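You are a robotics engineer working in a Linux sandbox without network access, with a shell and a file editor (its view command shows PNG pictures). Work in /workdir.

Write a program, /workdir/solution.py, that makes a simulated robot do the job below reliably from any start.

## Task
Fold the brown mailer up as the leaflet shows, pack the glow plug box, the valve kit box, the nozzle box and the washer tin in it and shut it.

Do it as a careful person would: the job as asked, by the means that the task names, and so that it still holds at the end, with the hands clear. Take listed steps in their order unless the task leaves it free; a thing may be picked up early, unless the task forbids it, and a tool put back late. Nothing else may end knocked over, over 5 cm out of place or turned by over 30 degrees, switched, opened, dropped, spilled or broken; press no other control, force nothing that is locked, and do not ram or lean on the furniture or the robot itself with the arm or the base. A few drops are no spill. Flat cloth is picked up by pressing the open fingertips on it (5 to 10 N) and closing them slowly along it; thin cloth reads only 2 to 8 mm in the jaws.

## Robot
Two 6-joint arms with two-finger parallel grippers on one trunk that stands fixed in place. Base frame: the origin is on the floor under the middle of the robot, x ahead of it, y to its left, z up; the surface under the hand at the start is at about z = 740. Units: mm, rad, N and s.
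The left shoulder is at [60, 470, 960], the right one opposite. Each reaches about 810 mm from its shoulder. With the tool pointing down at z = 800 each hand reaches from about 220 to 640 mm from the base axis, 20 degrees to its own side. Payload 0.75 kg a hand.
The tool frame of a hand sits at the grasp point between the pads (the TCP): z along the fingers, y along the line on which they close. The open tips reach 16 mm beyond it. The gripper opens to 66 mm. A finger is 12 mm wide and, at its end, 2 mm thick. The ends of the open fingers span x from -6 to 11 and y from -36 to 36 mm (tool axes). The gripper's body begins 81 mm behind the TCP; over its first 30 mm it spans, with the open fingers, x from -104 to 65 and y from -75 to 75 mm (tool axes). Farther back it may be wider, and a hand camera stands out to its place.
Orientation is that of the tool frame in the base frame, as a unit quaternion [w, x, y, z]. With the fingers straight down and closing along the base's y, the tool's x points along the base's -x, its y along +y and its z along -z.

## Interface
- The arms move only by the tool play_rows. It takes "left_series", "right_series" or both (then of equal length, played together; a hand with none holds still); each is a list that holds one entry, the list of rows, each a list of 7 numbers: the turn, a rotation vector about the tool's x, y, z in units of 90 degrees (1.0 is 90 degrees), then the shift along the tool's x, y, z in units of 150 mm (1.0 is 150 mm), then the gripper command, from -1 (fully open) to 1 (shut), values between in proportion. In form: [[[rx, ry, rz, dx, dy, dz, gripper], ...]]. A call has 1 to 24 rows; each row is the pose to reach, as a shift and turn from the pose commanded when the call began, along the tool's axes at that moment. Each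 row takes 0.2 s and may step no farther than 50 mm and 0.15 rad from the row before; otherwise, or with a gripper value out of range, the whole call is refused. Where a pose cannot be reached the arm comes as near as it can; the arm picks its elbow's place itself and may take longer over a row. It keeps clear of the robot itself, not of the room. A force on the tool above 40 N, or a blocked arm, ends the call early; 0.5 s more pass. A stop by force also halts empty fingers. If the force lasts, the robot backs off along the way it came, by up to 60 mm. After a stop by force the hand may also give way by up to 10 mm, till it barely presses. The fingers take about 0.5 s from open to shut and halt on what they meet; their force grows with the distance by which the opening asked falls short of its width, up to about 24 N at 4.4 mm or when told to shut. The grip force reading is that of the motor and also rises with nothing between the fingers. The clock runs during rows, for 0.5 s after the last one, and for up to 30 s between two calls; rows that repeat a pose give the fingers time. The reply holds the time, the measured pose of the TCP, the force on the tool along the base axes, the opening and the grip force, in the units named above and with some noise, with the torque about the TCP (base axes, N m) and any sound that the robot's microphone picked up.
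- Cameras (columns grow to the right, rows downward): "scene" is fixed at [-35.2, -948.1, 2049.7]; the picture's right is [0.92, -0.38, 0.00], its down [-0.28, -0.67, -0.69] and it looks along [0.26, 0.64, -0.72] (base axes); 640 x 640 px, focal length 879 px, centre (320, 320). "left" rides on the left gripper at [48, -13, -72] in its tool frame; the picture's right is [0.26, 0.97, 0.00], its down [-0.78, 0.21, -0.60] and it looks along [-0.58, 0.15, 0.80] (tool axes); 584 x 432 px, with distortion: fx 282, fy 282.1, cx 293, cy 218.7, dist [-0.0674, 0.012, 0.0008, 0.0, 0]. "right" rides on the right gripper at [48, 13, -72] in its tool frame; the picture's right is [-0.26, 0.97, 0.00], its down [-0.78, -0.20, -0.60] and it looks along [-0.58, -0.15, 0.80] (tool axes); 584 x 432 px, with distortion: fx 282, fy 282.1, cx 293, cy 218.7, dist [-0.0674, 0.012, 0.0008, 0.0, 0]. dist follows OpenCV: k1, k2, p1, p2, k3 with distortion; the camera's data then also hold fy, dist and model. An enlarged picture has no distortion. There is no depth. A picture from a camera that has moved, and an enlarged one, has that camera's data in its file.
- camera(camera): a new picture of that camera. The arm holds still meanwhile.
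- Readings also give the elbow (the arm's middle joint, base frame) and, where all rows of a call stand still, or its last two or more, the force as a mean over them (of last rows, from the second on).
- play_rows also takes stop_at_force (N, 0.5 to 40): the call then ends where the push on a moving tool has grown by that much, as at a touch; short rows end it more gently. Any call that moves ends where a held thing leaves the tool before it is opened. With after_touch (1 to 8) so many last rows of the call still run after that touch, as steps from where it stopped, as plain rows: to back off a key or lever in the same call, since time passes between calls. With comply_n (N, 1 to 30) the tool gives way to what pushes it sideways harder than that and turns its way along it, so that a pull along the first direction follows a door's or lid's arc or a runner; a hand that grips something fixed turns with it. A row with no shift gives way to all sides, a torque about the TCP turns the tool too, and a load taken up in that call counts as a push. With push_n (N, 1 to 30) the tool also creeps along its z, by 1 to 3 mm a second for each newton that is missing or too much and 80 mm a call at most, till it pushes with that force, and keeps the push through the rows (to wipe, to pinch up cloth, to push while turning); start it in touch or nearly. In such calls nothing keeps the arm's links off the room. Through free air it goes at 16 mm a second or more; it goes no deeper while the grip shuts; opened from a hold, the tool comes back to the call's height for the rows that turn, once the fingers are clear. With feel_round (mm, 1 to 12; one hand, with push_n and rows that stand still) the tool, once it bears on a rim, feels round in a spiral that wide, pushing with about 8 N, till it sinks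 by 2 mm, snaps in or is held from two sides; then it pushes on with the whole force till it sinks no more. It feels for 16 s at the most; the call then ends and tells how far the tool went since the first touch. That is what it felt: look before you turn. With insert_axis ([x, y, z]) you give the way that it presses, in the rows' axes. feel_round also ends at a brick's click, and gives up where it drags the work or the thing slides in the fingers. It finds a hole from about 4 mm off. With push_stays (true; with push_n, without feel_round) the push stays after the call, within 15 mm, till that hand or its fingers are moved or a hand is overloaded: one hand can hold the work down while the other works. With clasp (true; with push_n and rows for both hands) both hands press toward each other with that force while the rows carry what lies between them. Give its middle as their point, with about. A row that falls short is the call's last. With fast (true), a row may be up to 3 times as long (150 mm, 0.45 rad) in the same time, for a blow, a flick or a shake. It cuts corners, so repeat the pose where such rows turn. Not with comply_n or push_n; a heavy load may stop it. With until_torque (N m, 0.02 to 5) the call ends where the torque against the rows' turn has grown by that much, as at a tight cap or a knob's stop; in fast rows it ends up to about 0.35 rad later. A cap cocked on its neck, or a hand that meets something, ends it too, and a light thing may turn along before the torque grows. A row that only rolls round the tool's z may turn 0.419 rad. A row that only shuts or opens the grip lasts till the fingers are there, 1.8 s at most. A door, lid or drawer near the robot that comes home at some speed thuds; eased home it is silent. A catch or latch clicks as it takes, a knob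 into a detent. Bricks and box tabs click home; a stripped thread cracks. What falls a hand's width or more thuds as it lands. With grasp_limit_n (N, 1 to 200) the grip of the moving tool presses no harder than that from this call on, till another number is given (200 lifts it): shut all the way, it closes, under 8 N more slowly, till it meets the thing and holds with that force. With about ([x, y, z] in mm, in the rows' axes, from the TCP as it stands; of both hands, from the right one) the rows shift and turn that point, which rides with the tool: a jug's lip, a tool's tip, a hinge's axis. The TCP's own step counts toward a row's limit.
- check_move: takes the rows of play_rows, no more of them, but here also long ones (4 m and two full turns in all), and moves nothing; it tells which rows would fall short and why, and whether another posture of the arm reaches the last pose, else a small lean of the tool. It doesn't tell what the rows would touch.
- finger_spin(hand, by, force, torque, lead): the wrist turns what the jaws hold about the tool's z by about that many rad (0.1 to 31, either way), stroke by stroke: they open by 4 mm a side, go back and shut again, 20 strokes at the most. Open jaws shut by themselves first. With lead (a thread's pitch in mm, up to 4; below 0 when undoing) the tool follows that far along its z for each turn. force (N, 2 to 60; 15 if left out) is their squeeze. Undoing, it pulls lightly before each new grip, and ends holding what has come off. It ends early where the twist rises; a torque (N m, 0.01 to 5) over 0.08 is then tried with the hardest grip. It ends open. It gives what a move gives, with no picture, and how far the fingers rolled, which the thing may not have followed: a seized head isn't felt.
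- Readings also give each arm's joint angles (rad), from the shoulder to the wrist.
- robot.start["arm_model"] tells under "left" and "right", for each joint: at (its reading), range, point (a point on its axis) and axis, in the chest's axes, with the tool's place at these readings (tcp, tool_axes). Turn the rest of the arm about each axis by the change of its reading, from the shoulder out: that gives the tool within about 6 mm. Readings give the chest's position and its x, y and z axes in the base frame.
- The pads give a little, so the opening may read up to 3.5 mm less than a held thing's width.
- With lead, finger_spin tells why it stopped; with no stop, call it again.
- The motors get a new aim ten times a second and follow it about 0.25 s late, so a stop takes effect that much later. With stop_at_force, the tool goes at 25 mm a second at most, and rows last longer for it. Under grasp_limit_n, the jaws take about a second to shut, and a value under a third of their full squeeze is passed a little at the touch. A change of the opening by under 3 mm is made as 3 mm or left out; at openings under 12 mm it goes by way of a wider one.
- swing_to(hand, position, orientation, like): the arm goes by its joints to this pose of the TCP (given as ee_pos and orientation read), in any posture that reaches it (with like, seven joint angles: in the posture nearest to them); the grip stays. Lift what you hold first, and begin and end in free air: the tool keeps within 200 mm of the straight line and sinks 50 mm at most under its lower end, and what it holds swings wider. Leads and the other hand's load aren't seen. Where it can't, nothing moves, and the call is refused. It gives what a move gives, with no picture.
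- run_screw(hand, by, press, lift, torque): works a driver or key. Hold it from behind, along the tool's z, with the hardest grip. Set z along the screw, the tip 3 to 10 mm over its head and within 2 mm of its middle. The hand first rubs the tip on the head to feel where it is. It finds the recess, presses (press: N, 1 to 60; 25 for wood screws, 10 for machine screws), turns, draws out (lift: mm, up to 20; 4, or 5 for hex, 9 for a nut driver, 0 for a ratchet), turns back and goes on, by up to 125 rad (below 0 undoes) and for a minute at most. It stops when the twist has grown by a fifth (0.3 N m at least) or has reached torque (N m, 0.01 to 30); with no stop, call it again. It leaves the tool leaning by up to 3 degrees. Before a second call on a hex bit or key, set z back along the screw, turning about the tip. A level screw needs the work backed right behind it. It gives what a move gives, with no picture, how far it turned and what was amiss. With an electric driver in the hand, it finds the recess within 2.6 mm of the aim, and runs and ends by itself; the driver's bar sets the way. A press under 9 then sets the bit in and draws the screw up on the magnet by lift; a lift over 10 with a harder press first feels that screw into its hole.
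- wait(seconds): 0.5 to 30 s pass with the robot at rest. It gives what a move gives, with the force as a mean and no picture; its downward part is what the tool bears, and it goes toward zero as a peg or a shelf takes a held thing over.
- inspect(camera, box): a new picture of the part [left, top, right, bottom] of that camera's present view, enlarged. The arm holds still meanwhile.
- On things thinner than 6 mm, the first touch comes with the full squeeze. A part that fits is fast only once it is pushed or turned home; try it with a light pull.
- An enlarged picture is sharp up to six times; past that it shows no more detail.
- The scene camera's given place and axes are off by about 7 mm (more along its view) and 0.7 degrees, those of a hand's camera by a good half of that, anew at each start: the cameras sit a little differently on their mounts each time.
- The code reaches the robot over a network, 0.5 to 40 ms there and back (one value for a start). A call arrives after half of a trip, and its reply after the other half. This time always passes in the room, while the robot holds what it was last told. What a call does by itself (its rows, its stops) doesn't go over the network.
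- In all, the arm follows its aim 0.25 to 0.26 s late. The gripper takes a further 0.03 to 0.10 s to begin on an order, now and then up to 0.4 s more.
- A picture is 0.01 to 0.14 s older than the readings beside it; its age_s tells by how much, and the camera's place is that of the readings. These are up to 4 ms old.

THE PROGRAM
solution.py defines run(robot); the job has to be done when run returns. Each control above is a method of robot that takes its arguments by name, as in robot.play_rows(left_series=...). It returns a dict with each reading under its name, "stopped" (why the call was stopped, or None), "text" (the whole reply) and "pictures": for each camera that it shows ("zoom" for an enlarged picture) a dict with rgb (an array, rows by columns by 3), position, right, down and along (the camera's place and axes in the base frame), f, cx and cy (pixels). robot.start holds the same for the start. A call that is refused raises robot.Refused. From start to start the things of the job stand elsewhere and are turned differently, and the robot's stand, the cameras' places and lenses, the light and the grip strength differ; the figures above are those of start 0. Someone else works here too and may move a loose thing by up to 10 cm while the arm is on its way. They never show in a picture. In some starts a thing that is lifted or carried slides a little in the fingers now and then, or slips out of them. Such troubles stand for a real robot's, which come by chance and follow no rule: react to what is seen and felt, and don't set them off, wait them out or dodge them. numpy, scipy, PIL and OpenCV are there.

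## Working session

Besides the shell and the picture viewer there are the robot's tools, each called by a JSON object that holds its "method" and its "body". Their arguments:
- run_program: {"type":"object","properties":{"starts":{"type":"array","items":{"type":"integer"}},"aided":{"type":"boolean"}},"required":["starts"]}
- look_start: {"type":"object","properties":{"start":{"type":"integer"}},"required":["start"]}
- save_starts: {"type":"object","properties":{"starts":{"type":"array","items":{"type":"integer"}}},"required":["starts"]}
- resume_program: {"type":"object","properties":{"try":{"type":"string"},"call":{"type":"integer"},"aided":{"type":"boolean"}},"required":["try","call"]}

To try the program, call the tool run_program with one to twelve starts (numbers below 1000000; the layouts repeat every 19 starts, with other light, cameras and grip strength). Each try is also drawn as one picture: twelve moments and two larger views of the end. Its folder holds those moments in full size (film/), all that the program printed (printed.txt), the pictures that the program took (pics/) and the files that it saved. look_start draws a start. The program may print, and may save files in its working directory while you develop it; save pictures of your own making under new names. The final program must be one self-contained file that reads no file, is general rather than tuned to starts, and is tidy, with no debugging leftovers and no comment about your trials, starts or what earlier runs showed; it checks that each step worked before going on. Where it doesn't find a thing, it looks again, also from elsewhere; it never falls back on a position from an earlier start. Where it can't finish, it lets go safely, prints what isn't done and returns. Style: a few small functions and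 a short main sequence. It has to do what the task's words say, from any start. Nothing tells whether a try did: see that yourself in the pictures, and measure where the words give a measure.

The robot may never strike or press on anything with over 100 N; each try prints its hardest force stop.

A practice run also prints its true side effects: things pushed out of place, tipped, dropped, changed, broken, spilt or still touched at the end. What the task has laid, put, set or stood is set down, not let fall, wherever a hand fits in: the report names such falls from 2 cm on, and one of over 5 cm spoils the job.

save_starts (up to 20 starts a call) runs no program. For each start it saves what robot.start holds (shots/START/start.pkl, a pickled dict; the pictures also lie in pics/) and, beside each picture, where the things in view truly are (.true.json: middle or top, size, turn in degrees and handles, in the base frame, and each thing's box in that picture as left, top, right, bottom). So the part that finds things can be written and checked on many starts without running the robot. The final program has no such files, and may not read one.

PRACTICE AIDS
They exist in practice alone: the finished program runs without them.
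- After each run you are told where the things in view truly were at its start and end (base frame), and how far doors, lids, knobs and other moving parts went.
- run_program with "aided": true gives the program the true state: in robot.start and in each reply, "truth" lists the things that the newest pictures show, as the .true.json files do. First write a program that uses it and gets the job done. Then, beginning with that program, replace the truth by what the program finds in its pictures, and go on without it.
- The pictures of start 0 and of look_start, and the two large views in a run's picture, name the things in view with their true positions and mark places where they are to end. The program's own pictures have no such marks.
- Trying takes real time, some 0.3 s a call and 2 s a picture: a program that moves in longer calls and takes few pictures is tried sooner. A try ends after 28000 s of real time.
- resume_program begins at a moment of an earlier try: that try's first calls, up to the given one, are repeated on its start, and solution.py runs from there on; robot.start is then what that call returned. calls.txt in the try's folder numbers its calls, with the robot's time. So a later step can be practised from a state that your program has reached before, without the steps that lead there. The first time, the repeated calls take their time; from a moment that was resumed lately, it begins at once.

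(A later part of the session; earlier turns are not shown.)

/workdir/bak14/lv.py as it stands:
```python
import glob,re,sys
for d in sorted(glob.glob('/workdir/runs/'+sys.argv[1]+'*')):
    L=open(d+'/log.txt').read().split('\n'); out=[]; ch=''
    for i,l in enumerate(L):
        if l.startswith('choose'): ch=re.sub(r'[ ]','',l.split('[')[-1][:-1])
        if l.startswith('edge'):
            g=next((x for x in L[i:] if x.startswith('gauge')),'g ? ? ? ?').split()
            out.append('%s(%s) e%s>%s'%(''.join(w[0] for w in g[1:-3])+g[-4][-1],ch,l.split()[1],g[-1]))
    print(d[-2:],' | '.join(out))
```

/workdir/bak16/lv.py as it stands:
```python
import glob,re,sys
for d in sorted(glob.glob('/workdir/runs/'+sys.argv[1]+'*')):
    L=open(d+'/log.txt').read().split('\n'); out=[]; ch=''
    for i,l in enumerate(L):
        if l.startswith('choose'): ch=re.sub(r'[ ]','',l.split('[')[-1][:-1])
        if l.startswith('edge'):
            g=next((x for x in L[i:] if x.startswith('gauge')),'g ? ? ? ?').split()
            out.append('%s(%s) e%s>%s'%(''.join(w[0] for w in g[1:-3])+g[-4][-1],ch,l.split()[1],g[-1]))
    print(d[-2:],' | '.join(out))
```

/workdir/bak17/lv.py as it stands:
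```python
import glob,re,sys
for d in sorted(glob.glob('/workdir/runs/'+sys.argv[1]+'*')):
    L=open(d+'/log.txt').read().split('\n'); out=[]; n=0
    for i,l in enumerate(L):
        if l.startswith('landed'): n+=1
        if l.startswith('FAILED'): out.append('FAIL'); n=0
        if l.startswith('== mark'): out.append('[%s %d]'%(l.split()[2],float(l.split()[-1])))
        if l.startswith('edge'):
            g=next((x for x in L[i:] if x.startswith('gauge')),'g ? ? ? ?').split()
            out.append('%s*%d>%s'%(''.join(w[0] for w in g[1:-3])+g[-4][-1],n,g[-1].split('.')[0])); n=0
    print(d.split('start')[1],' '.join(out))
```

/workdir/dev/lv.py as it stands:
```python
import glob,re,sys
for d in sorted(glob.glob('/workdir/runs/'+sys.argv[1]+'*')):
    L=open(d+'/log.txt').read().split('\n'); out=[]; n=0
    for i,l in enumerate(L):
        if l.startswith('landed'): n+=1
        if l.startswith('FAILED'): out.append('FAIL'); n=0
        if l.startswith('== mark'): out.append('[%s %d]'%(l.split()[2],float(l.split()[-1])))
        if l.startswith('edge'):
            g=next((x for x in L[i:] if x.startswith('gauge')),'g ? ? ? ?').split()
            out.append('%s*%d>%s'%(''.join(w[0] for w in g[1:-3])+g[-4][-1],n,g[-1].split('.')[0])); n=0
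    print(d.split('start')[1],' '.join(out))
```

```bash
cd /workdir/dev; cat fold.py
```

```text
def loose(job):
    angles = job.mailer.angles
    return [name for name in NAMES if angles["back" if name == "lid" else name] > 3 and name not in job.locked]


def refit(job, view, mailer, names=()):
    m, _ = fit(view, mailer.levelled(), dict.fromkeys([*names, *loose(job)], 6), (20, 12, 7, 4, 3, 2), (5, 5, 2, 0.008, 0.008, 0.02))
    index, matched = view.matched
    weight = 1 + 3 * np.isin(RIM_PANEL[index], [NAMES.index(name) for name in names]) * visible(view, m, index)[1] if len(index) else index
    quality = weight @ matched / max(weight.sum(), 30)
    for name in names:
        telling = ((RIM[index] - PANELS[name][1]) @ PANELS[name][2]) ** 2 * (RIM_PANEL[index] == NAMES.index(name))
        m.doubts[name] = max(m.doubts[name], 4 * (telling @ matched <= 0.42 * telling.sum()))
    log('look', round(quality, 2), view.matched[1].sum(), job.mailer.R.T @ (m.p - job.mailer.p), round(m.bearing - job.mailer.bearing, 1))
    overlay(view, m, '%03d' % job.robot.n)
    return m, quality


def look(job, arm):
    """Sets the mailer's place right by what the hand sees from where it is. Tells whether the mailer may still be there."""
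    view = job.picture(arm)
    mailer, quality = refit(job, view, job.mailer)
    if quality > 0.45:
        job.mailer = mailer
    return quality > 0.25 or len(view.matched[0]) < 60 or FAKE(job)


def arrive(job, arm, q, laden=False):
    if job.held:
        hold(job, job.held)
    go(job, arm, q, laden)
    if job.real and not look(job, arm):
        raise Failed("the mailer is not where it was")


def vantage(job, arm, names, tried):
    """Takes the hand to a new place from which its camera sees the mailer well, and the named panels best."""
    def worth(k):
        view.p, view.R = arm.eye(q[k])
        seen, clear = visible(view, job.mailer, among)
        uv = view.project(P)
        n = (view.project(P + cross(out, normal)) - uv)[:, ::-1] * (1, -1)
        facing = (abs(((P - view.p) * normal).sum(1)) / 70 - 0.7).clip(0, 1)
        J = ((view.project(nudged) - uv) * n).sum(2) * seen * facing * (0.6 + 0.7 * clear) / (np.linalg.norm(n, axis=1) + 1e-6)
        doubt = np.log(np.diag(np.linalg.inv(J @ J.T / 16 + np.eye(len(J)))) + 0.015)
        return -doubt[:3].sum() - 1.7 * doubt[3:3 + len(names)].sum() - cost[k]

    view, among = View(job.robot.start["pictures"][arm.name], arm.eye(arm.q)), slice(None, None, 3)
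    view.hide_fingers(*arm.pose, 66)
    (P, out, normal), angles = (a[among] for a in job.mailer.rim(view.p)), job.mailer.angles
    nudged = np.array([job.mailer.bent({name: angles.get(name, 0) + 4}).rim(view.p)[0][among] for name in dict.fromkeys(["dx", "dy", "turn", *names, *loose(job)])])
    target = np.mean([P.mean(0)] + [job.mailer.frame(name)[0] for name in names], 0)
    p = job.station(arm, target, HANDS, 320)
    q, room = arm.solve(p, HANDS, arm.aim)
    cost = strain(q, room) + np.linalg.norm(q - arm.aim, axis=1) / 6 + crowding(job, arm, p, HANDS, 66, job.mailer, (), 30)
    cost += 3 * (0.8 + HANDS[:, 2] @ arm.mount[1][:, 2]).clip(0)
    cost += sum((2 - np.linalg.norm(p + HANDS @ arm.mount[0] - eye, axis=1) / 90).clip(0, 1) * 3 for eye in tried)
    usable = np.flatnonzero(cost < cost.min() + 1)
    go(job, arm, q[max(usable[::len(usable) // 60 + 1], key=worth)])


def study(job, views, names):
    """The mailer as the last of some pictures shows it, and how well it fits; the named creases may be far from what was thought."""
    best = refit(job, views[-1], job.mailer, names)
    for enough, doubts in ((0.75, {"dx": 40, "dy": 40, "turn": 12, **dict.fromkeys(names, 35 / max(1, len(names)) ** 0.3)}), (0.55, {"dx": 70, "dy": 70, "turn": 45})):
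        if best[1] < enough:
            best = max(best, refit(job, views[-1], overlap(views, job.mailer.levelled(), doubts), names), key=lambda found: found[1])
    return best


def survey(job, *names):
    """Finds the mailer's place anew from good viewpoints, and measures the named creases. Tells whether all of them were clearly seen."""
    if not job.real:
        return True
    views, unclear = [], names
    for k in range(5):
        vantage(job, job.arm, unclear, [view.p for view in views])
        views.append(job.picture(job.arm))
        mailer, quality = study(job, views[-2:], unclear)
        for name in unclear: log('gauge', name, round(mailer.angles[name]), round(mailer.doubts[name], 1), T(job, name)[name])
        if quality > 0.6 - 0.04 * k:
            doubts = [mailer.doubts[name] for name in unclear]
            job.mailer, unclear = mailer, [name for name, doubt in zip(unclear, doubts) if doubt > 2 + 1.4 * k]
            if not unclear:
                return max(doubts, default=0) < 4
    raise Failed("the mailer could not be made out")


def lever(job, name, spots):
    """With one fingertip pressed down behind the crease and the other at the panel's edge, the hand rolls and raises the panel."""
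    def pose(place, roll, up=0, press=0, shut=False):
        (spot, spin, skew, pitch), (p, R) = place, job.mailer.bent({name: 0}).frame(name)
        axes, gap = Ry(-roll) @ Rz(skew) @ Rx(pitch) @ Rz(spin) @ DOWN, span + back * (1 if shut else 1.6)
        tip = vec(fix - back, spot, 1.5 + up + abs(pitch) / 12) + gap / 2 * np.sign(axes[0, 1]) * axes[:, 1] * (1, -1, 1)
        return p + R @ tip, R @ axes, span - roll / 10 + start * (-0.12 if stiff else 0.1) if shut else gap, -press * UP

    def build(most, *place):
        return ([pose(place, 0, 60)] + [pose(place, roll) for roll in (-2, most / 2, most)],
                [job.mailer.bent({name: start + most * k / 2}) for k in (0, 0, 1, 2)])

    def miss():
        (p, R), (crease, axes) = arm.pose, job.mailer.bent({name: 0}).frame(name)
        return (p - crease) @ axes[:, 0] - abs(R[:, 1] @ axes[:, 0]) * arm.opening / 2 + back

    arm, start, fix, stiff = job.arm, job.mailer.angles[name], 0, name == "front"
    span = width(name) * np.cos(np.radians(start)) + start / 40
    back = min(8, (66 - span) / 1.6)
    unbacked = {spot: 3 * (job.bench.support(placed(vec(70, spot, 0), *job.mailer.bent({name: 0}).frame(name)))[0] < 15) for spot in spots}
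    options = [((less + abs(skew) + abs(pitch) / 2 + abs(skew * pitch) / 4) / 10 + unbacked[spot], 50 - less - start / 3 * (not stiff), spot, spin, skew, pitch)
               for less, spot, spin, skew, pitch in product((0, 6, 12), spots, (90, -90), (0, -10, 10), (0, -8, 8, -16, 16))]
    (most, *place), like = choose(job, arm, build, options, [name])
    arrive(job, arm, arm.solve(*pose(place, -2, 25 + start)[:2], like)[0])
    for k in range(3):
        job.move(arm, pose(place, 3, 10))
        job.move(arm, pose(place, 3), pose(place, 3, 0, 12), step=4, rest=1); log('landed', round(miss(), 1), arm.force)
        if abs(miss()) < 2.2 or k == 2:
            break
        fix -= 0.45 * miss()
    press = 26
    job.move(arm, pose(place, -1.2, 0, press - 3), pose(place, -2.4, 0, press), step=4); dbg(job, 'set')
    job.move(arm, pose(place, -2.2, 0, press, True), step=2, rest=1, grasp_limit_n=10); dbg(job, 'shut'); log('edge', arm.opening, round(miss(), 1), arm.force)
    for rolls in np.split(np.linspace(0, most, 14), (2, 5, 8, 11)):
        job.move(arm, *[pose(place, roll, 0, press, True) for roll in rolls], step=10); dbg(job, 'roll')
        press = np.clip(press + 25 + 5 * stiff - np.linalg.norm(arm.force), 15, 26 + 8 * stiff)
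    log('rolled', arm.opening, round(press), arm.force)
    job.move(arm, pose(place, most - 5, 0, 12, True), pose(place, most - 10, 0, 6), pose(place, most / 2, 0, 4), step=10); dbg(job, 'peak')
    job.move(arm, pose(place, most / 4), pose(place, 0, 8), pose(place, 0, 62), grasp_limit_n=200)
    return min(start + 18, 36)


def bear(job, arm, spot, gap, force, stances, touched=(), ahead=()):
    """Presses both fingertips on a spot of the mailer, clear of the states that lie ahead. Stances are (cost, lean, its bearing)."""
    def pose(lean, toward, spin, up=0, out=0, press=0):
        R = job.mailer.R @ hand(lean, toward, toward + spin)
        return job.mailer.at(*spot) + (up + 5 * np.sin(np.radians(lean))) * UP - out * R[:, 2], R, gap, -press * UP

    def build(*stance):
        return [pose(*stance, 20, 55)] + [pose(*stance)] * (1 + len(ahead)), [job.mailer.bent(state) for state in ({}, {}, *ahead)]

    def overhang(*stance):
        return max(0, 205 + arm.offset[0] - placed(BODY, *pose(*stance)[:2])[:, 0].min())

    options = [(cost + overhang(*stance, spin) / 25, *stance, spin) for cost, *stance in stances for spin in (0, 180)]
    stance, like = choose(job, arm, build, options, touched)
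    arrive(job, arm, like)
    job.move(arm, pose(*stance, 18, 40), pose(*stance, 12), pose(*stance, 6), step=20)
    job.move(arm, pose(*stance), pose(*stance, press=force), step=4, rest=2)


def let_go(job, arm):
    p, R = arm.chain(arm.aim)[:2]
    job.move(arm, (p, R, None, np.zeros(3)), (p + 3 * UP,), (p + 10 * UP,))
    withdraw(job, arm, 80)


def withdraw(job, arm, distance):
    """Draws the hand back along its fingers, or as nearly so as the arm can."""
    p, R = arm.chain(arm.aim)[:2]
    for way in (-R[:, 2], (UP - R[:, 2]) / 1.7, UP):
        with suppress(Failed):
            return job.move(arm, (p - 15 * R[:, 2],), (p + distance * way,))


def steps(course, size):
    """Crease angles along a course, which gives a list of angles for each crease, at most size degrees apart."""
    keys = np.array(list(course.values()), float).T
    rows = [keys[:1]] + [np.linspace(a, b, int(np.abs(b - a).max() / size) + 2)[1:] for a, b in zip(keys, keys[1:])]
    return [dict(zip(course, row)) for row in np.vstack(rows)]


def twist(job, name, grips, course, touched=(), dwell=1.5):
    """Grips a panel by its faces and takes the creases along a course. Grips are (cost, u, v, slant in the panel's plane)."""
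    def pose(angles, u, v, slant, flip, gap=0, out=0):
        p, R = first.bent(angles).frame(name)
        axes = R @ Rz(slant) @ Ry(-90) @ Rz(90 * flip)
        return p + R @ vec(u, v, 0) - out * axes[:, 2], axes, gap

    def astride(out, u, v, *rest):
        R, (p, axes) = pose(states[0], u, v, *rest)[1], first.frame(name)
        spread = (width(name) - u) * axes[:, 0] @ R[:, 1]
        p, gap = p + axes @ vec(u, v, 0) + R @ vec(0, spread / 2, out * (u - width(name) - 25)), abs(spread) + 26
        return p + max(0, TABLE + 1 - placed(jaws(gap), p, R)[:, 2].min()) * UP, R, gap

    def build(*grip):
        return [astride(1.3, *grip), astride(0, *grip)] + [pose(s, *grip) for s in states], [first.bent(s) for s in [{}, {}] + states]

    arm, first, states = job.arm, job.mailer, steps(course, 28)
    grip, like = choose(job, arm, build, [(*g, flip) for g in grips for flip in (1, -1)], [name, *touched])
    arrive(job, arm, like)
    first = job.mailer
    job.move(arm, astride(1, *grip), astride(0, *grip), step=12)
    job.move(arm, pose(states[0], *grip, 16), step=5, rest=1)
    job.move(arm, pose(states[0], *grip), rest=3, grasp_limit_n=200); log('gripped', arm.opening)
    fine = steps({k: v[:-1] for k, v in course.items()}, 6)
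    for k in range(0, len(fine), 8):
        if arm.opening < 0.8:
            raise Failed(f"the {name} panel is not in the grip")
        job.move(arm, *[pose(s, *grip) for s in fine[k:k + 8]], step=10)
        job.mailer = first.bent(fine[k:k + 4][-1])
    job.wait(dwell)
    job.move(arm, *[pose(s, *grip) for s in steps({k: v[-2:] for k, v in course.items()}, 9)], pose(states[-1], *grip, 30), rest=2)
    job.mailer = first.bent(states[-1])
    withdraw(job, arm, 100 - grip[0])


def against(mailer, name, u, v, R):
    """Where the shut fingers touch a panel's outer face u from its crease, or else its far edge, and how steeply they meet that edge."""
    (p, axes), far = mailer.frame(name), width(name)
    x, y, z = np.moveaxis(axes.T @ R, -1, 0)
    ahead = cross(vec(0, 1, 0), z) / (np.hypot(z[..., :1], z[..., 2:]) + 1e-6)
    half = lambda way, k: abs((x * way).sum(-1, keepdims=True)) * (5 + 0.3 * k) + abs((y * way).sum(-1, keepdims=True)) * (2.4 + 0.4 * k)
    tip, flank = (half(ahead, k) * ahead - k * z for k in (0, far - u))
    steep = np.arctan2((flank - tip)[..., 2:], (flank - tip)[..., :1]).clip(0)
    local = np.where(steep > 0, vec(far, 0, 0) - flank * (1, 0, 1), (u - tip) * (1, 0, 0) - half(UP, 0) * UP)
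    return p + (local + vec(0, v, -1.5)) @ axes.T, steep[..., 0]


def sweep(job, name, spots, course, release, touched=(), dwell=3):
    """Pushes a panel's outer face along a course with the shut fingers, and eases it back to the share release of the way.

    Spots are (cost, u, v); like the creases' angles, u and v may be lists of values along the way."""
    def state(f, spot):
        now = lambda values: np.interp(f, np.linspace(0, 1, np.size(values)), np.ravel(values))
        return job.mailer.bent({k: now(v) for k, v in course.items()}), name, *map(now, spot)

    def stage(m, *spot, out=0):
        p, steep = against(m, *spot, HANDS)
        lifting = (1.4 - np.radians(m.angles[name]) - steep).clip(0) * (name == "front")
        rubbing = (0.5 - off_fingers(p, HANDS, 0, cloud(m, [name, *touched]))).clip(0)
        return p - out * HANDS[..., 2], steep + 8 * (steep - 1.25).clip(0) + 8 * lifting + rubbing / 2, min(out, 66), m

    def route(own, *spot):
        cost, hands, like = thread(job, arm, [stage(*state(0, spot), out=70)] + [stage(*state(f, spot)) for f in keys], [name, *touched])
        return own + cost, spot, Slerp(keys, Rotation.from_matrix(hands[1:])), like

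    def pose(f, off=0, out=0):
        R, (m, *rest) = hands(f).as_matrix(), state(f, spot)
        return against(m, *rest, R)[0] - off * m.frame(name)[1][:, 2] * (1, 1, 0) - out * R[:, 2], R, 0, -m.angles.get("press", 0) * UP

    arm, span = job.arm, sum(np.abs(np.diff(v)).sum() for v in course.values())
    keys, fine = (np.linspace(0, 1, int(span / size) + 2) for size in (16, 6))
    cost, spot, hands, like = min((route(*s) for s in spots), key=lambda r: r[0])
    job.costs.append(cost)
    if cost > 4:
        raise Failed(f"the {arm.name} hand has no way to fold the {name}")
    arrive(job, arm, like)
    job.move(arm, (None, None, 0), (), (), pose(0, 4, 20), pose(0, 4), step=14)
    for part in np.array_split(fine, PARTS[0]):
        job.move(arm, *map(pose, part), step=15); dbg(job, 'sweep')
        if 'parts' in DEBUG: show(job, ''); cam(job)
    job.wait(dwell); dbg(job, 'peak')
    job.move(arm, *map(pose, fine[fine > release][::-2]), pose(release, 4), step=20)
    withdraw(job, arm, 70)


def roll_over(job, side):
    """One finger bends the inner wall over the ears while the other backs the outer wall, till the two walls are pinched together."""
    def state(row):
        return job.mailer.bent(dict(zip(names, row)))

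    def pose(row, v, pitch, flip, out=0):
        (p, R), (foot, wall) = state(row).frame(names[2]), state(row).frame(names[0])
        axes = job.mailer.R @ Rz(90 if side == "L" else -90) @ Ry(row[4]) @ Rx(pitch)
        across = axes[:, 0]
        tip = p + R @ vec(row[3], v, -1.5 + 2.4 * min(0, R[:, 2] @ across))
        gap = min(66, ((tip - foot) @ wall[:, 2] + 1.5) / max(0.01, -wall[:, 2] @ across) + row[5])
        return tip + across * gap / 2 + out * axes[:, 2], axes @ Rz(90 * flip) @ DOWN, gap

    def build(*option):
        return [pose(course[0], *option, 50)] + [pose(row, *option) for row in course], [job.mailer, *map(state, course)]

    arm, names = job.arm, [part + side for part in ("outer", "top", "inner")]
    outer, top, inner = (job.mailer.angles[name] for name in names)
    course = np.array([(outer - 6, top, inner, 36, 50, 12), (outer + 5, 62, 40, 36, 50, 9), (outer + 15, 62, 40, 36, 42, 0), (89, 62, 40, 38, 22, 0),
                       (90, 80, 52, 38, 4, 0), (90, 88, 62, 36, -4, 0), (90, 82, 84, 32, -4, 0)])
    option, like = choose(job, arm, build, [(abs(v) / 60 + abs(pitch) / 40, v, pitch, flip) for v, pitch, flip in
                                            product(range(-30, 31, 15), range(-30, 31, 6), (1, -1))], names + ["front ear" + side, "back ear" + side])
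    arrive(job, arm, like)
    job.move(arm, pose(course[0], *option), step=15)
    fine = np.vstack([np.linspace(a, b, 5)[1:] for a, b in zip(course, course[1:])])
    for part in np.array_split(fine, PARTS[0]):
        job.move(arm, *[pose(row, *option) for row in part], step=10)
        if 'parts' in DEBUG: show(job, '')
    job.heard = ""
    for first in (6, 10, 3, 8, 12):
        clicked, rolls = "click" in job.heard, ((first, 18, 0), (first, 0, 0), (0, 0, 22), (-8, 0, 24), (-15, 0, 24))
        job.move(arm, (None, None, 18, 0 * UP), *[(*pose((90, 80, 100, 33, roll, 0), *option)[:2], gap, -force * UP) for roll, gap, force in rolls], step=6, rest=1); tab(job, 'stroke')
        if clicked:
            break
    job.move(arm, (None, None, 0, 0 * UP))
    job.move(arm, (None, None, 40), rest=2); tab(job, 'free')
    job.move(arm, (*pose(course[-1], *option, 80)[:2], 66))
```

```bash
cd /workdir/dev; cat dbg.py m20.py main.py; grep -n "" /workdir/runs/107_start111/calls.txt | sed -n 34,42p | cut -c1-400
```

```text
import json, base64, zlib, pickle
np.set_printoptions(precision=1, suppress=True, linewidth=200)
QUIET = []; WHY = []
def log(*a):
    if QUIET and 'loud' not in DEBUG: return
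    with open('log.txt', 'a') as f: print(*a, file=f)
ABBR = lambda n: ''.join(w[0] for w in n.replace('brown mailer ', '').split()).upper()
JOBS = [None]
LIMITS = [200, 200, 260, 330, 400, 450, 650, 330, 700, 330, 200, 900, 450]
class Spy:
    clock, limit = 0, 1e9
    def __init__(s, robot, n): s.robot, s.n, s.start, s.Refused, s.T, s.scene, s.line = robot, n, robot.start, robot.Refused, {}, None, ''
    def __getattr__(s, name):
        def call(**k):
            try: r = getattr(s.robot, name)(**k)
            except s.Refused as e:
                log('  REFUSED', name, e); raise
            s.n += 1; s.last = r; s.clock = r.get('clock') or s.clock
            if s.clock > s.limit: s.limit = 1e9; log('OVERTIME', s.clock); raise RuntimeError('overtime')
            if 'scene' in r.get('pictures', {}): s.scene = r['pictures']['scene']
            extra = [l for l in r['text'].split('\n') if l and not l.startswith(('left_', 'right_', 'chest', 'clock', 'left joints', 'right joints', 'stops so'))]
            if (extra or r['stopped']) and name not in ('camera', 'inspect'): log('  TXT', s.n, r.get('clock'), extra, r['stopped'])
            if r.get('truth'):
                T = {t['name']: t for t in r['truth']}; s.T.update(T); b = T.get('brown mailer')
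                line = ' '.join('%s=%.0f' % (ABBR(n), t['now']) for n, t in sorted(T.items()) if 'now' in t and abs(t['now']) > .5) + ' ' + str(b and (*b['centre'], b['yaw']+90, b['tilt']))
                new = {ABBR(n): t['now'] for n, t in s.T.items() if 'now' in t}; old = s.line or {}
                if b: new.update(x=b['centre'][0], y=b['centre'][1], z=b['centre'][2], yaw=b['yaw']+90, tilt=b['tilt'])
                for k in ('nozzle box', 'valve kit box', 'glow plug box', 'washer tin'):
                    if k in T: new.update({k[:2]+'x': T[k]['centre'][0], k[:2]+'y': T[k]['centre'][1], k[:2]+'z': T[k]['centre'][2], k[:2]+'t': T[k]['tilt']})
                ch = {k: v for k, v in new.items() if abs(v - old.get(k, 0)) > (2.5 if v > 20 else 1.5)}
                if ch: log('   #%d' % s.n, ' '.join('%s=%.0f' % kv for kv in ch.items()))
                s.line = {**old, **ch}
            return r
        return call
def cam(job, c=None): job.robot.camera(camera=c or job.arm.name)
def zoom(job, P, size):
    s = job.robot
    if s.scene is None: s.camera(camera='scene')
    c = s.scene; d = np.asarray(P, float)-c['position']; z = d@c['along']
    u, v = c['cx']+c['f']*(d@c['right'])/z, c['cy']+c['f']*(d@c['down'])/z; w = size/2*c['f']/z
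    u = np.clip(u, w, 640-w); v = np.clip(v, w, 640-w)
    s.inspect(camera='scene', box=[int(u-w), int(v-w), int(u+w), int(v+w)])
def show(job, tag='', arm=None):
    if not job.real: return
    arm = arm or job.arm; m = job.mailer; p, R = arm.pose; pa, Ra = arm.chain(arm.aim)[:2]; r = arm.reply; h = R[:, 1]*arm.opening/2
    log(tag, r['clock'], 'tips', m.R.T@(p+h-m.at(0, 0)), m.R.T@(p-h-m.at(0, 0)), 'err', m.R.T@(p-pa), 'F', m.R.T@np.array(r.get(arm.name+'_mean force', r[arm.name+'_wrist_force'])), 'pred', m.R.T@predicted(arm), 'op', arm.opening, r[arm.name+'_finger_force'])
def overlay(view, m, tag):
    im = np.ascontiguousarray(view.picture['rgb'][..., ::-1]); im = (255*(im/255.)**.8).astype('u1')
    idx, ok = view.matched
    for (u, v), o in zip(view.project(m.rim(view.p)[0][idx]), ok): cv2.circle(im, (int(u*16), int(v*16)), 14, (255, 255, 0) if o else (0, 0, 255), -1, cv2.LINE_AA, 4)
    cv2.imwrite('ov_%s.jpg' % tag, im)
def plain(o):
    if isinstance(o, Bench): return {'B': base64.b64encode(zlib.compress(pickle.dumps({k: np.round(v).astype('i2') if np.ndim(v) == 2 else v for k, v in vars(o).items()}))).decode()}
    if isinstance(o, Thing): return {'TH': plain(dict(name=o.name, p=o.p, bearing=o.bearing))}
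    if isinstance(o, np.ndarray): return {'@': o.tolist()}
    if isinstance(o, tuple): return {'()': [plain(x) for x in o]}
    if isinstance(o, list): return [plain(x) for x in o]
    if isinstance(o, dict): return {k: plain(v) for k, v in o.items()}
    return o.item() if isinstance(o, np.generic) else o
def unplain(o):
    if isinstance(o, list): return [unplain(x) for x in o]
    if not isinstance(o, dict): return o
    if 'TH' in o:
        d = unplain(o['TH']); t = Thing(*[r for r in THINGS if r[0] == d['name']][0]); t.p, t.bearing = d['p'], d['bearing']; return t
    if 'B' in o:
        b = Bench.__new__(Bench); vars(b).update(pickle.loads(zlib.decompress(base64.b64decode(o['B'])))); return b
    return np.array(o['@']) if '@' in o else tuple(unplain(x) for x in o['()']) if '()' in o else {k: unplain(v) for k, v in o.items()}
ARMKEYS = 'offset q0 limits points axes R0 p0 zero lean load cmd aim gap mount lens wrist links taken_from'.split()
def mark(job, name, quiet=False):
    st = dict(n=job.robot.n, clock=job.robot.clock, arms=[{k: getattr(a, k) for k in ARMKEYS} for a in job.arms], place=(job.mailer.p, job.mailer.R), angles=job.mailer.angles, arm=job.arm.name,
              more={k: v for k, v in vars(job).items() if k not in ('robot', 'left', 'right', 'arms', 'arm', 'mailer', 'heard', 'costs', 'sides')})
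    json.dump(plain(st), open('mark_%s.json' % name, 'w')); log('@%s' % name) if quiet else log('== mark', name, job.robot.n, job.robot.clock)
def begin(robot):
    st = unplain(globals().get('STATE'))
    if 'STATES' in globals(): st = min(unplain(STATES), key=lambda s: abs(s['clock'] - (robot.start.get('clock') or s['clock'])) + sum(np.abs(a['aim'] - a['zero'] - np.delete(robot.start[h + '_joint angles'], 2)).sum() for h, a in zip(('left', 'right'), s['arms']))); log('state', st['id']); globals()['ID'] = st['id']
    spy = Spy(robot, st['n'] if st else 0); spy.last = robot.start; spy.clock = robot.start.get('clock') or (st or {}).get('clock', 0)
    if not st:
        JOBS[0] = Job(spy); return JOBS[0]
    job = JOBS[0] = Job.__new__(Job); job.robot, job.heard, job.arms, job.locked, job.costs, job.things, job.vacated, job.held = spy, '', [], [], [], [Thing(*r) for r in THINGS], [], None
    for name, d in zip(('left', 'right'), st['arms']):
        a = Arm.__new__(Arm); a.name, a.side = name, 1 if name == 'left' else -1; a.offset = np.zeros(3); a.taken_from = None; vars(a).update(d); a.taken_from = a.taken_from or ()
        if 'links' not in d:
            t, _, _, (_, s, e, _, w, _) = a.chain(np.zeros(6)); u = e-s; a.wrist, a.links = t-w, (np.linalg.norm(u), np.linalg.norm(w-e), np.arctan2(u[0], u[2]))
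        a.read(robot.start); job.arms.append(a)
    spy.start = {**robot.start, 'pictures': {h: robot.start.get('pictures', {}).get(h) or spy.camera(camera=h)['pictures'][h] for h in ('left', 'right')}} if 'ake' not in str(type(robot)) else robot.start
    job.sides = count(0, 140); job.left, job.right = job.arms; job.arm = getattr(job, st['arm']); job.mailer = Mailer(*st['place'], st['angles']); vars(job).update(st['more'])
    return job
TRUE = {'front': 'front wall', 'back': 'back wall', 'lid': 'lid', 'flap': 'tuck flap'}
for s_, w_ in (('L', 'left'), ('R', 'right')):
    TRUE.update({k+s_: w_+' '+v for k, v in {'front ear': 'front ear', 'back ear': 'back ear', 'wing': 'lid wing', 'outer': 'outer wall', 'top': 'wall top', 'inner': 'inner wall'}.items()})
def truth(job):
    for k, v in TRUE.items():
        t = job.robot.T.get('brown mailer '+v)
        if t: job.mailer.angles[k] = t['now']
DEBUG = []
def dbg(job, tag):
    if tag in DEBUG: show(job, tag)
    if tag+'!' in DEBUG: show(job, tag); cam(job)
PARTS = [1, 1]
QMIN = [0.7]
def T(job, *names): return {n: job.robot.T.get('brown mailer ' + TRUE[n], {}).get('now') for n in names}
FAKE = lambda job: 'ake' in str(type(job.robot.robot))
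CLEAR = []
def why(job, arm, w, m, touched):
    c = crowding(job, arm, *w[:3], m, touched); names = ['room', 'floor', 'rival']
    names += [min(NAMES, key=lambda n: off_body(*w[:2], cloud(m, [n]))), min(set(NAMES) - set(touched), key=lambda n: off_fingers(*w[:3], cloud(m, [n]))) + '/f']
    return '%s=%.1f' % (names[np.argmin(CLEAR)], c) if c > .3 else ''
def explain(job, arm, build, options, touched):
    if QUIET and 'loud' not in DEBUG: return
    for o, bend in product(options, (1, -1)):
        ways, ms = build(*o); out = []
        for w, m in zip(ways, ms):
            q, room = arm.solve(*w[:2], np.full(6, bend)); s = strain(q, room); jump = len(out) and np.abs(q - q_).max() > 1.3; q_ = q; out.append('JUMP' * int(jump) + ('%s' % q[2:] if s > .9 or 'q' in DEBUG else '') + why(job, arm, w, m, touched) * (bend > 0))
        log('  why', o, bend, '|'.join(out))
def draw_bench(job, path='bench.png'):
    b = job.bench; im = np.dstack([np.where(b.clear < 0, b.height * 2, 0), np.where(b.clear > 0, 80 + b.clear / 2, 0), 150 * (b.board > 0) + 100 * (b.support(np.indices(b.clear.shape).transpose(1, 2, 0) * 4 + b.corner) < 0)]).clip(0, 255).astype('u1')
    for i, j in ((job.mailer.rim(UP * 1e5)[0][:, :2] - b.corner) / 4).round().astype(int): im[i, j] = 255
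    cv2.imwrite(path, im[::-1, ::-1])
def leaning(job, R):
    z = -job.mailer.R.T @ R[:, 2]; lean, toward = np.degrees(np.arccos(np.clip(z[2], -1, 1))), np.degrees(np.arctan2(z[1], z[0]))
    x = turn(Rz(toward) @ vec(0, -np.radians(lean), 0)) @ job.mailer.R.T @ R[:, 0]
    return int(round(lean)), int(round(toward)), int(round(np.degrees(np.arctan2(x[1], x[0]))))
SCAN = []
LAST = []
STROKES = [(6, -24, 22), (12, -32, 27)]
def tab(job, tag):
    if not job.real: return
    s = 'R' if job.locked else 'L'; o, t, i, f, b = [x or 0 for x in T(job, *[n + s for n in ('outer', 'top', 'inner', 'front ear', 'back ear')]).values()]
    a = np.radians(np.cumsum([o, t, i])); L = vec(58, 7, 59)
    show(job, '%s %.1f %.1f %.1f tab %.1f %.1f ears %.0f %.0f' % (tag, o, t, i, 93 + L @ np.cos(a), 1.5 + L @ np.sin(a), f, b))
def predicted(arm):
    p, R, axes, points = arm.chain(arm.aim); J = np.hstack([cross(axes, p - points) / 1000, axes])
    tau = vec(4.6, 3 + 1.25 * 5, 7.6, 2, 2, 5) * 1e-3 * arm.lean / GIVE
    return -arm.load - np.linalg.solve(J, tau)[:3]
def run(robot):
    job = begin(robot)
    try: finish(job, globals().get('FIRST', 0))
    except RuntimeError as e:
        if 'overtime' not in str(e): raise
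    cam(job, 'scene'); zoom(job, job.mailer.p, 500)


TRIES = 4
STAGES = (("find the mailer", (get_ready,), None),
          ("lift an ear", (lift_ear,), None),
          ("lift the front wall", (lift_front,), ((10,), 410, -185)),
          ("fold up the front wall", (raise_front,), ((10,), 410, -185)),
          ("lift the back wall", (lift_back,), ((12,), 400, -185)),
          ("fold up the back wall", (raise_back,), ((12,), 400, -185)),
          ("fold the left side", (fold_side, "L"), ((-18,), 425, -185)),
          ("fold the left wing", (wing, "L"), ((-8,), 400, -185)),
          ("fold the right side", (fold_side, "R"), ((172,), 390, 82)),
          ("fold the right wing", (wing, "R"), ((172,), 385, 82)),
          ("find the things", (find_things,), None),
          ("pack the things", (pack,), ((15, 195), 380, 0)),
          ("shut the lid", (shut,), ((15, 200), 400, 0)))


def attempt(job, stage, wish):
    """Does a stage. After a mishap it looks at the mailer anew and goes on from what it sees."""
    for k in range(TRIES):
        try:
            if k and job.bench:
                stand_back(job)
                survey(job, *loose(job))
            if wish and arrange(job, stage, wish):
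                arrange(job, stage, wish)
            return stage[0](job, *stage[1:])
        except (Failed, job.robot.Refused) as why:
            log('FAILED', why)
            if k == TRIES - 1:
                raise


def finish(job, first=0, last=99):
    for k, (task, stage, wish) in list(enumerate(STAGES))[first:last]:
        try:
            job.robot.limit = job.robot.clock + LIMITS[k]
            attempt(job, stage, wish); mark(job, 's%d' % k)
        except (Failed, job.robot.Refused) as why:
            print(f"Not done: {', '.join(task for task, *_ in STAGES[k:])}. The reason: {why}.")
            break
    if job.bench:
        stand_back(job)
34:34 44.8 s play_rows
35:35 44.8 s camera
36:36 45.6 s play_rows
37:37 47.3 s play_rows
38:38 48.2 s play_rows
39:39 49.9 s play_rows
40:40 51.1 s play_rows
41:41 51.9 s swing_to
42:42 53.0 s play_rows
```

```bash
cd /workdir/dev; cat lp.py; python3 lp.py 107; python3 lv.py 107; grep -c FAILED /workdir/runs/107*/log.txt
```

```text
import glob,re,sys
rows=[]
for r in sys.argv[1:]:
  for d in sorted(glob.glob('/workdir/runs/'+r+'*')):
    L=open(d+'/log.txt').read().split('\n')
    for i,l in enumerate(L):
        if l.startswith('edge'):
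            c=next(x for x in L[i::-1] if x.startswith('choose') and x.count(',')==4); o=re.findall(r'-?[\d.]+',c.replace('np.float64',''))
            j=next((k for k in range(i,len(L)) if L[k].startswith(('gauge','FAILED'))),None)
            if j is None or L[j].startswith('FAILED'): continue
            g=L[j].split(); seg=' '.join(L[i:j]); lk=next(x for x in L[i::-1] if x.startswith('look'))
            ro=re.search(r'rolled ([\d.]+)',seg)
            rows.append((g[-4],int(o[5]),int(o[4]),int(o[3]),d.split('start')[1],'most',round(float(o[1])),'->',g[-1],'SLIP'*('left the tool' in seg),re.sub(r' +',' ',l),ro and ro[1],lk.split()[1]))
for r in sorted(rows):
    if r[0]=='innerR' or r[1] or r[2]: print(*r)
earL -16 0 -90 119 most 43 -> 36.2  edge 54.2 1.7 [-4.4 5.3 21.9] 46.0 0.96
earL -16 0 -90 119 most 44 -> 21.7  edge 59.7 1.7 [-5.2 6.4 23.1] 49.9 0.92
front 16 0 -90 119 most 38 -> 17.6  edge 63.6 -0.6 [-4. 4.9 18.6] 59.3 0.86
front 16 0 -90 119 most 38 -> 28.4  edge 59.3 1.7 [-4.8 5. 20.1] 53.8 0.89
front 16 0 -90 119 most 50 -> 46.5  edge 51.9 1.3 [-1.9 4.1 20. ] 42.1 0.97
innerL 0 10 -90 110 most 50 -> 23.4  edge 64.5 0.1 [ 1.9 1.8 18.7] 56.9 0.94
innerR 8 0 -90 110 most 50 -> 24.4  edge 61.6 0.5 [ 1.5 2. 24.5] 56.7 1.0
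innerR 8 0 -90 112 most 49 -> 27.4  edge 63.0 0.8 [ 1.3 -0.5 22.5] 56.3 1.0
innerR 8 0 -90 112 most 50 -> 6.5  edge 65.5 0.5 [-0.8 2.6 26.2] 52.4 0.97
innerR 8 0 -90 113 most 49 -> 23.4  edge 61.8 1.4 [ 0.6 1.7 20.4] 56.2 0.97
innerR 8 0 -90 113 most 50 -> 0.6  edge 65.1 1.1 [ 1.2 0.4 22.1] 52.7 1.0
innerR 8 0 -90 114 most 50 -> 0.3  edge 65.7 0.1 [ 0.7 1.6 22.2] 55.0 0.94
innerR 8 0 -90 114 most 50 -> 23.0  edge 61.9 -0.2 [ 2.4 -0.3 20.4] 56.1 1.0
innerR 8 0 -90 115 most 46 -> 29.4 SLIP edge 61.4 -0.3 [-4.1 2.4 16.5] 52.4 0.97
innerR 8 0 -90 115 most 50 -> 12.4 SLIP edge 61.7 1.6 [ 0.3 0.3 17.9] 51.5 0.97
innerR 8 0 -90 117 most 45 -> 28.9 SLIP edge 60.5 1.6 [-8.1 5.3 24.2] 52.3 0.98
innerR 8 0 -90 117 most 50 -> 12.3 SLIP edge 62.0 1.2 [ 0.3 1.4 19.7] 51.6 0.97
innerR 8 0 -90 118 most 50 -> 23.8  edge 62.6 1.8 [-2.5 1.3 19.2] 56.0 0.97
innerR 8 0 -90 119 most 44 -> 31.2  edge 59.3 1.5 [-6.8 5.2 21.3] 51.9 1.0
innerR 8 0 -90 119 most 50 -> 18.0 SLIP edge 61.2 1.1 [-5.8 6.2 19.3] 53.0 0.95
innerR 8 0 -90 120 most 44 -> 30.2  edge 62.0 0.5 [ 0.7 1.4 21.9] 54.2 0.82
innerR 8 0 -90 120 most 50 -> 15.9  edge 64.8 1.3 [ 0.7 2.5 26. ] 52.0 0.87
innerR 8 0 -90 123 most 44 -> 27.3  edge 65.2 0.8 [-4.7 2.4 21.5] 55.2 0.91
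innerR 8 0 -90 123 most 50 -> 13.0 SLIP edge 63.6 1.4 [ 2.9 0.6 22.1] 51.6 0.97
innerR 8 0 -90 125 most 50 -> 22.2  edge 60.9 1.4 [ 3.4 -0.5 9.4] 56.3 1.0
110 [s0 34] beL*1>23 beL*1>39 [s1 79] ft*1>21 ft*1>37 [s2 127] [s3 235] [s4 332] iL*1>23 iL*1>29 [s5 503] [s6 793] [s7 914] iR*1>24 [s8 1162] [s9 1215] [s10 1241] [s11 1374] [s12 1487]
111 [s0 40] FAIL FAIL FAIL FAIL
112 [s0 34] beL*1>24 beL*1>37 [s1 82] ft*1>23 ft*1>38 [s2 130] [s3 235] [s4 270] iL*1>18 iL*1>32 [s5 393] [s6 696] [s7 847] iR*1>6 iR*1>27 [s8 1114] [s9 1163] [s10 1191] [s11 1381] [s12 1493]
113 [s0 37] beL*1>22 beL*1>40 [s1 84] ft*1>22 ft*1>38 [s2 133] [s3 195] [s4 297] iL*1>17 iL*1>28 [s5 484] [s6 773] [s7 881] iR*1>0 iR*1>23 [s8 1127] [s9 1175] [s10 1202] [s11 1465] [s12 1570]
114 [s0 38] beL*1>24 beL*1>39 [s1 84] ft*1>25 ft*1>40 [s2 168] [s3 224] [s4 260] iL*1>23 [s5 359] [s6 611] [s7 718] iR*1>0 iR*1>23 [s8 991] [s9 1041] [s10 1067] [s11 1381] [s12 1482]
115 [s0 40] beL*1>24 beL*1>36 [s1 85] ft*1>21 ft*1>36 [s2 130] [s3 222] [s4 319] iL*1>24 [s5 412] [s6 726] [s7 832] iR*1>12 iR*1>29 [s8 1210] [s9 1262] [s10 1284] [s11 1666] [s12 1784]
117 [s0 40] beL*1>22 beL*1>38 [s1 86] ft*1>22 ft*1>43 [s2 163] [s3 257] [s4 352] iL*1>24 [s5 447] [s6 702] FAIL FAIL [s7 935] iR*1>12 iR*1>28 [s8 1215] [s9 1265] [s10 1293] [s11 1658] [s12 1765]
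118 [s0 34] beL*1>22 beL*1>38 [s1 80] ft*1>22 ft*1>37 [s2 126] [s3 272] [s4 306] iL*1>19 iL*1>27 [s5 427] [s6 686] [s7 795] iR*1>23 [s8 1039] [s9 1087] [s10 1111] [s11 1321] [s12 1432]
119 [s0 41] [s1 41] ft*1>17 ft*1>28 ft*1>46 [s2 155] [s3 245] beL*1>21 beL*1>36 [s4 448] iL*1>23 [s5 543] [s6 816] [s7 925] iR*1>18 iR*1>31 [s8 1252] [s9 1365] [s10 1386] [s11 1631] [s12 1739]
120 [s0 39] beL*1>23 beL*1>39 [s1 85] ft*1>21 ft*1>36 [s2 134] [s3 225] [s4 322] iL*1>24 [s5 418] [s6 698] [s7 806] iR*1>15 iR*1>30 [s8 1121] [s9 1171] [s10 1195] [s11 1434] [s12 1534]
123 [s0 39] beL*1>23 beL*1>36 [s1 85] ft*1>23 ft*1>39 [s2 131] [s3 188] [s4 226] iL*1>20 iL*1>29 [s5 350] [s6 674] [s7 779] iR*1>13 iR*1>27 [s8 1061] [s9 1109] [s10 1136] [s11 1386] [s12 1511]
125 [s0 40] beL*1>26 beL*1>35 [s1 85] ft*1>25 ft*1>39 [s2 162] [s3 245] [s4 284] iL*1>24 [s5 383] [s6 631] [s7 738] iR*1>22 [s8 987] [s9 1037] [s10 1063] [s11 1351] FAIL FAIL FAIL FAIL
/workdir/runs/107_start110/log.txt:0
/workdir/runs/107_start111/log.txt:4
/workdir/runs/107_start112/log.txt:0
/workdir/runs/107_start113/log.txt:0
/workdir/runs/107_start114/log.txt:0
/workdir/runs/107_start115/log.txt:0
/workdir/runs/107_start117/log.txt:2
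/workdir/runs/107_start118/log.txt:0
/workdir/runs/107_start119/log.txt:0
/workdir/runs/107_start120/log.txt:0
/workdir/runs/107_start123/log.txt:0
/workdir/runs/107_start125/log.txt:4
```

```bash
cd /workdir/runs; for d in 106* 107*; do echo -n "${d#*start}: "; grep -E "^(landed|edge|rolled)" $d/log.txt | sed -E 's/ +/ /g; s/\[ /[/; s/ \]/]/' | awk '{gsub(/[\[\]]/,""); n=NF; f=sqrt($n*$n+$(n-1)^2+$(n-2)^2); printf "%s%d ", substr($1,1,1), f; if ($1=="rolled") printf "| "}'; echo; done; grep -c . 107_start111/calls.txt; sed -n '1,12p' 107_start111/printed.txt | cut -c1-300
```

```text
100: l7 e19 r30 | l13 e20 r32 | l10 l12 e28 r22 | l12 e29 r20 | l10 e27 r23 | l8 l12 e29 r24 | l9 l12 e32 r23 | l10 e28 r23 | l12 e28 r22 | l6 l9 e30 r23 | l13 e30 r20 | 
102: l8 l10 e26 r25 | l10 e23 r20 | l8 e20 r30 | l9 e19 r28 | l9 e12 r23 | l10 e20 r21 | l14 e25 r19 | l10 e21 r20 | 
103: l4 l7 e18 r23 | l9 e17 r17 | l10 e13 r31 | l6 e15 r31 | l9 e14 r22 | l10 e12 r19 | l12 e14 r23 | l11 e18 r22 | 
105: l8 e18 r24 | l9 e17 r20 | l10 e16 r29 | l7 e18 r29 | l7 e12 r21 | l7 e13 r17 | l11 e18 r23 | 
107: l9 l10 e14 r20 | l8 e19 r18 | l10 e20 r30 | l13 e20 r30 | l13 e21 r24 | l13 e20 r24 | l14 e21 r22 | l9 e22 r22 | l9 e20 r22 | 
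108: l11 e22 r11 | l5 e19 r19 | l10 e24 r28 | l14 e22 r32 | l12 e18 r22 | l14 e26 r19 | l9 e22 r23 | l15 e26 r24 | l13 e26 r23 | 
90: l16 e26 r24 | l16 e24 r22 | l9 e17 r30 | l7 l11 e16 r28 | l12 e21 r22 | l12 e22 r24 | l13 e19 r22 | l12 l11 e16 r23 | 
91: l6 e12 r17 | l7 e17 r23 | l10 e13 r29 | l10 e14 r30 | l12 e22 r23 | l15 e23 r20 | l8 e18 r23 | l7 e18 l8 e21 
95: l7 e16 r23 | l9 e14 r19 | l8 e19 r32 | l4 e20 r30 | l7 e11 r22 | l8 e13 r17 | 
96: l8 l16 e27 r28 | l6 e24 r22 | l12 l12 e16 r28 | l12 l11 e17 r29 | l9 l15 e21 r24 | l10 l17 l12 e23 r23 | l9 e19 r26 | l13 e21 r24 | 
97: l9 e21 r26 | l12 e22 r20 | l6 l7 e15 r33 | l9 e17 r27 | l13 e17 r22 | l14 e22 r22 | l11 e22 r19 | 
99: l8 l13 e18 r22 | l14 e20 r20 | l11 e18 r30 | l11 e16 r30 | l15 e27 r23 | l18 e25 r24 | l9 e23 r17 | l12 e25 r19 | l12 e23 r22 | 
110: l8 e13 r23 | l9 e12 r21 | l10 e16 r28 | l10 e20 r28 | l13 e18 r28 | l14 e23 r19 | l11 e24 r23 | 
111: l32 l34 l32 l31 l33 l31 l33 l34 l30 l34 
112: l10 e15 r22 | l7 e14 r18 | l10 e14 r31 | l9 e16 r29 | l16 e22 r26 | l13 e23 r18 | l9 e26 r20 | l9 e22 r22 | 
113: l7 e16 r22 | l6 e16 r21 | l8 e14 r31 | l13 e16 r30 | l13 e15 r17 | l12 e14 r22 | l16 e22 r23 | l13 e20 r23 | 
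114: l11 e18 r23 | l12 e18 r18 | l7 e16 r31 | l16 e23 r29 | l11 e13 r21 | l9 e22 r20 | l7 e20 r19 | 
115: l8 e25 r28 | l7 e19 r18 | l6 e14 r31 | l9 e16 r32 | l8 e21 r23 | l10 e17 r19 | l10 e17 r17 | 
117: l18 e26 r26 | l21 e27 r22 | l10 e24 r33 | l12 e18 r27 | l12 e18 r26 | l15 e19 r19 | l14 e26 r19 | 
118: l11 e14 r21 | l10 e18 r19 | l10 e16 r32 | l9 e14 r29 | l10 e22 r21 | l11 e20 r21 | l11 e19 r23 | 
119: l8 e19 r29 | l8 e21 r31 | l8 e20 r29 | l6 e24 r25 | l7 e22 r20 | l13 e20 r24 | l13 e21 r18 | l14 e22 r23 | 
120: l6 e20 r26 | l9 e23 r19 | l10 e20 r32 | l10 e17 r30 | l13 e17 r23 | l12 e26 r21 | l11 e21 r23 | 
123: l7 e15 r23 | l8 e14 r20 | l13 e19 r31 | l12 e23 r30 | l12 e26 r23 | l15 e27 r25 | l9 e22 r15 | l10 e22 r22 | 
125: l12 e26 r26 | l8 e20 r20 | l11 e15 r35 | l6 e16 r27 | l9 e16 r24 | l4 e10 r20 | 
97
Not done: lift an ear, lift the front wall, fold up the front wall, lift the back wall, fold up the back wall, fold the left side, fold the left wing, fold the right side, fold the right wing, find the things, pack the things, shut the lid. The reason: the left hand was stopped in row 2 (left hand):
```

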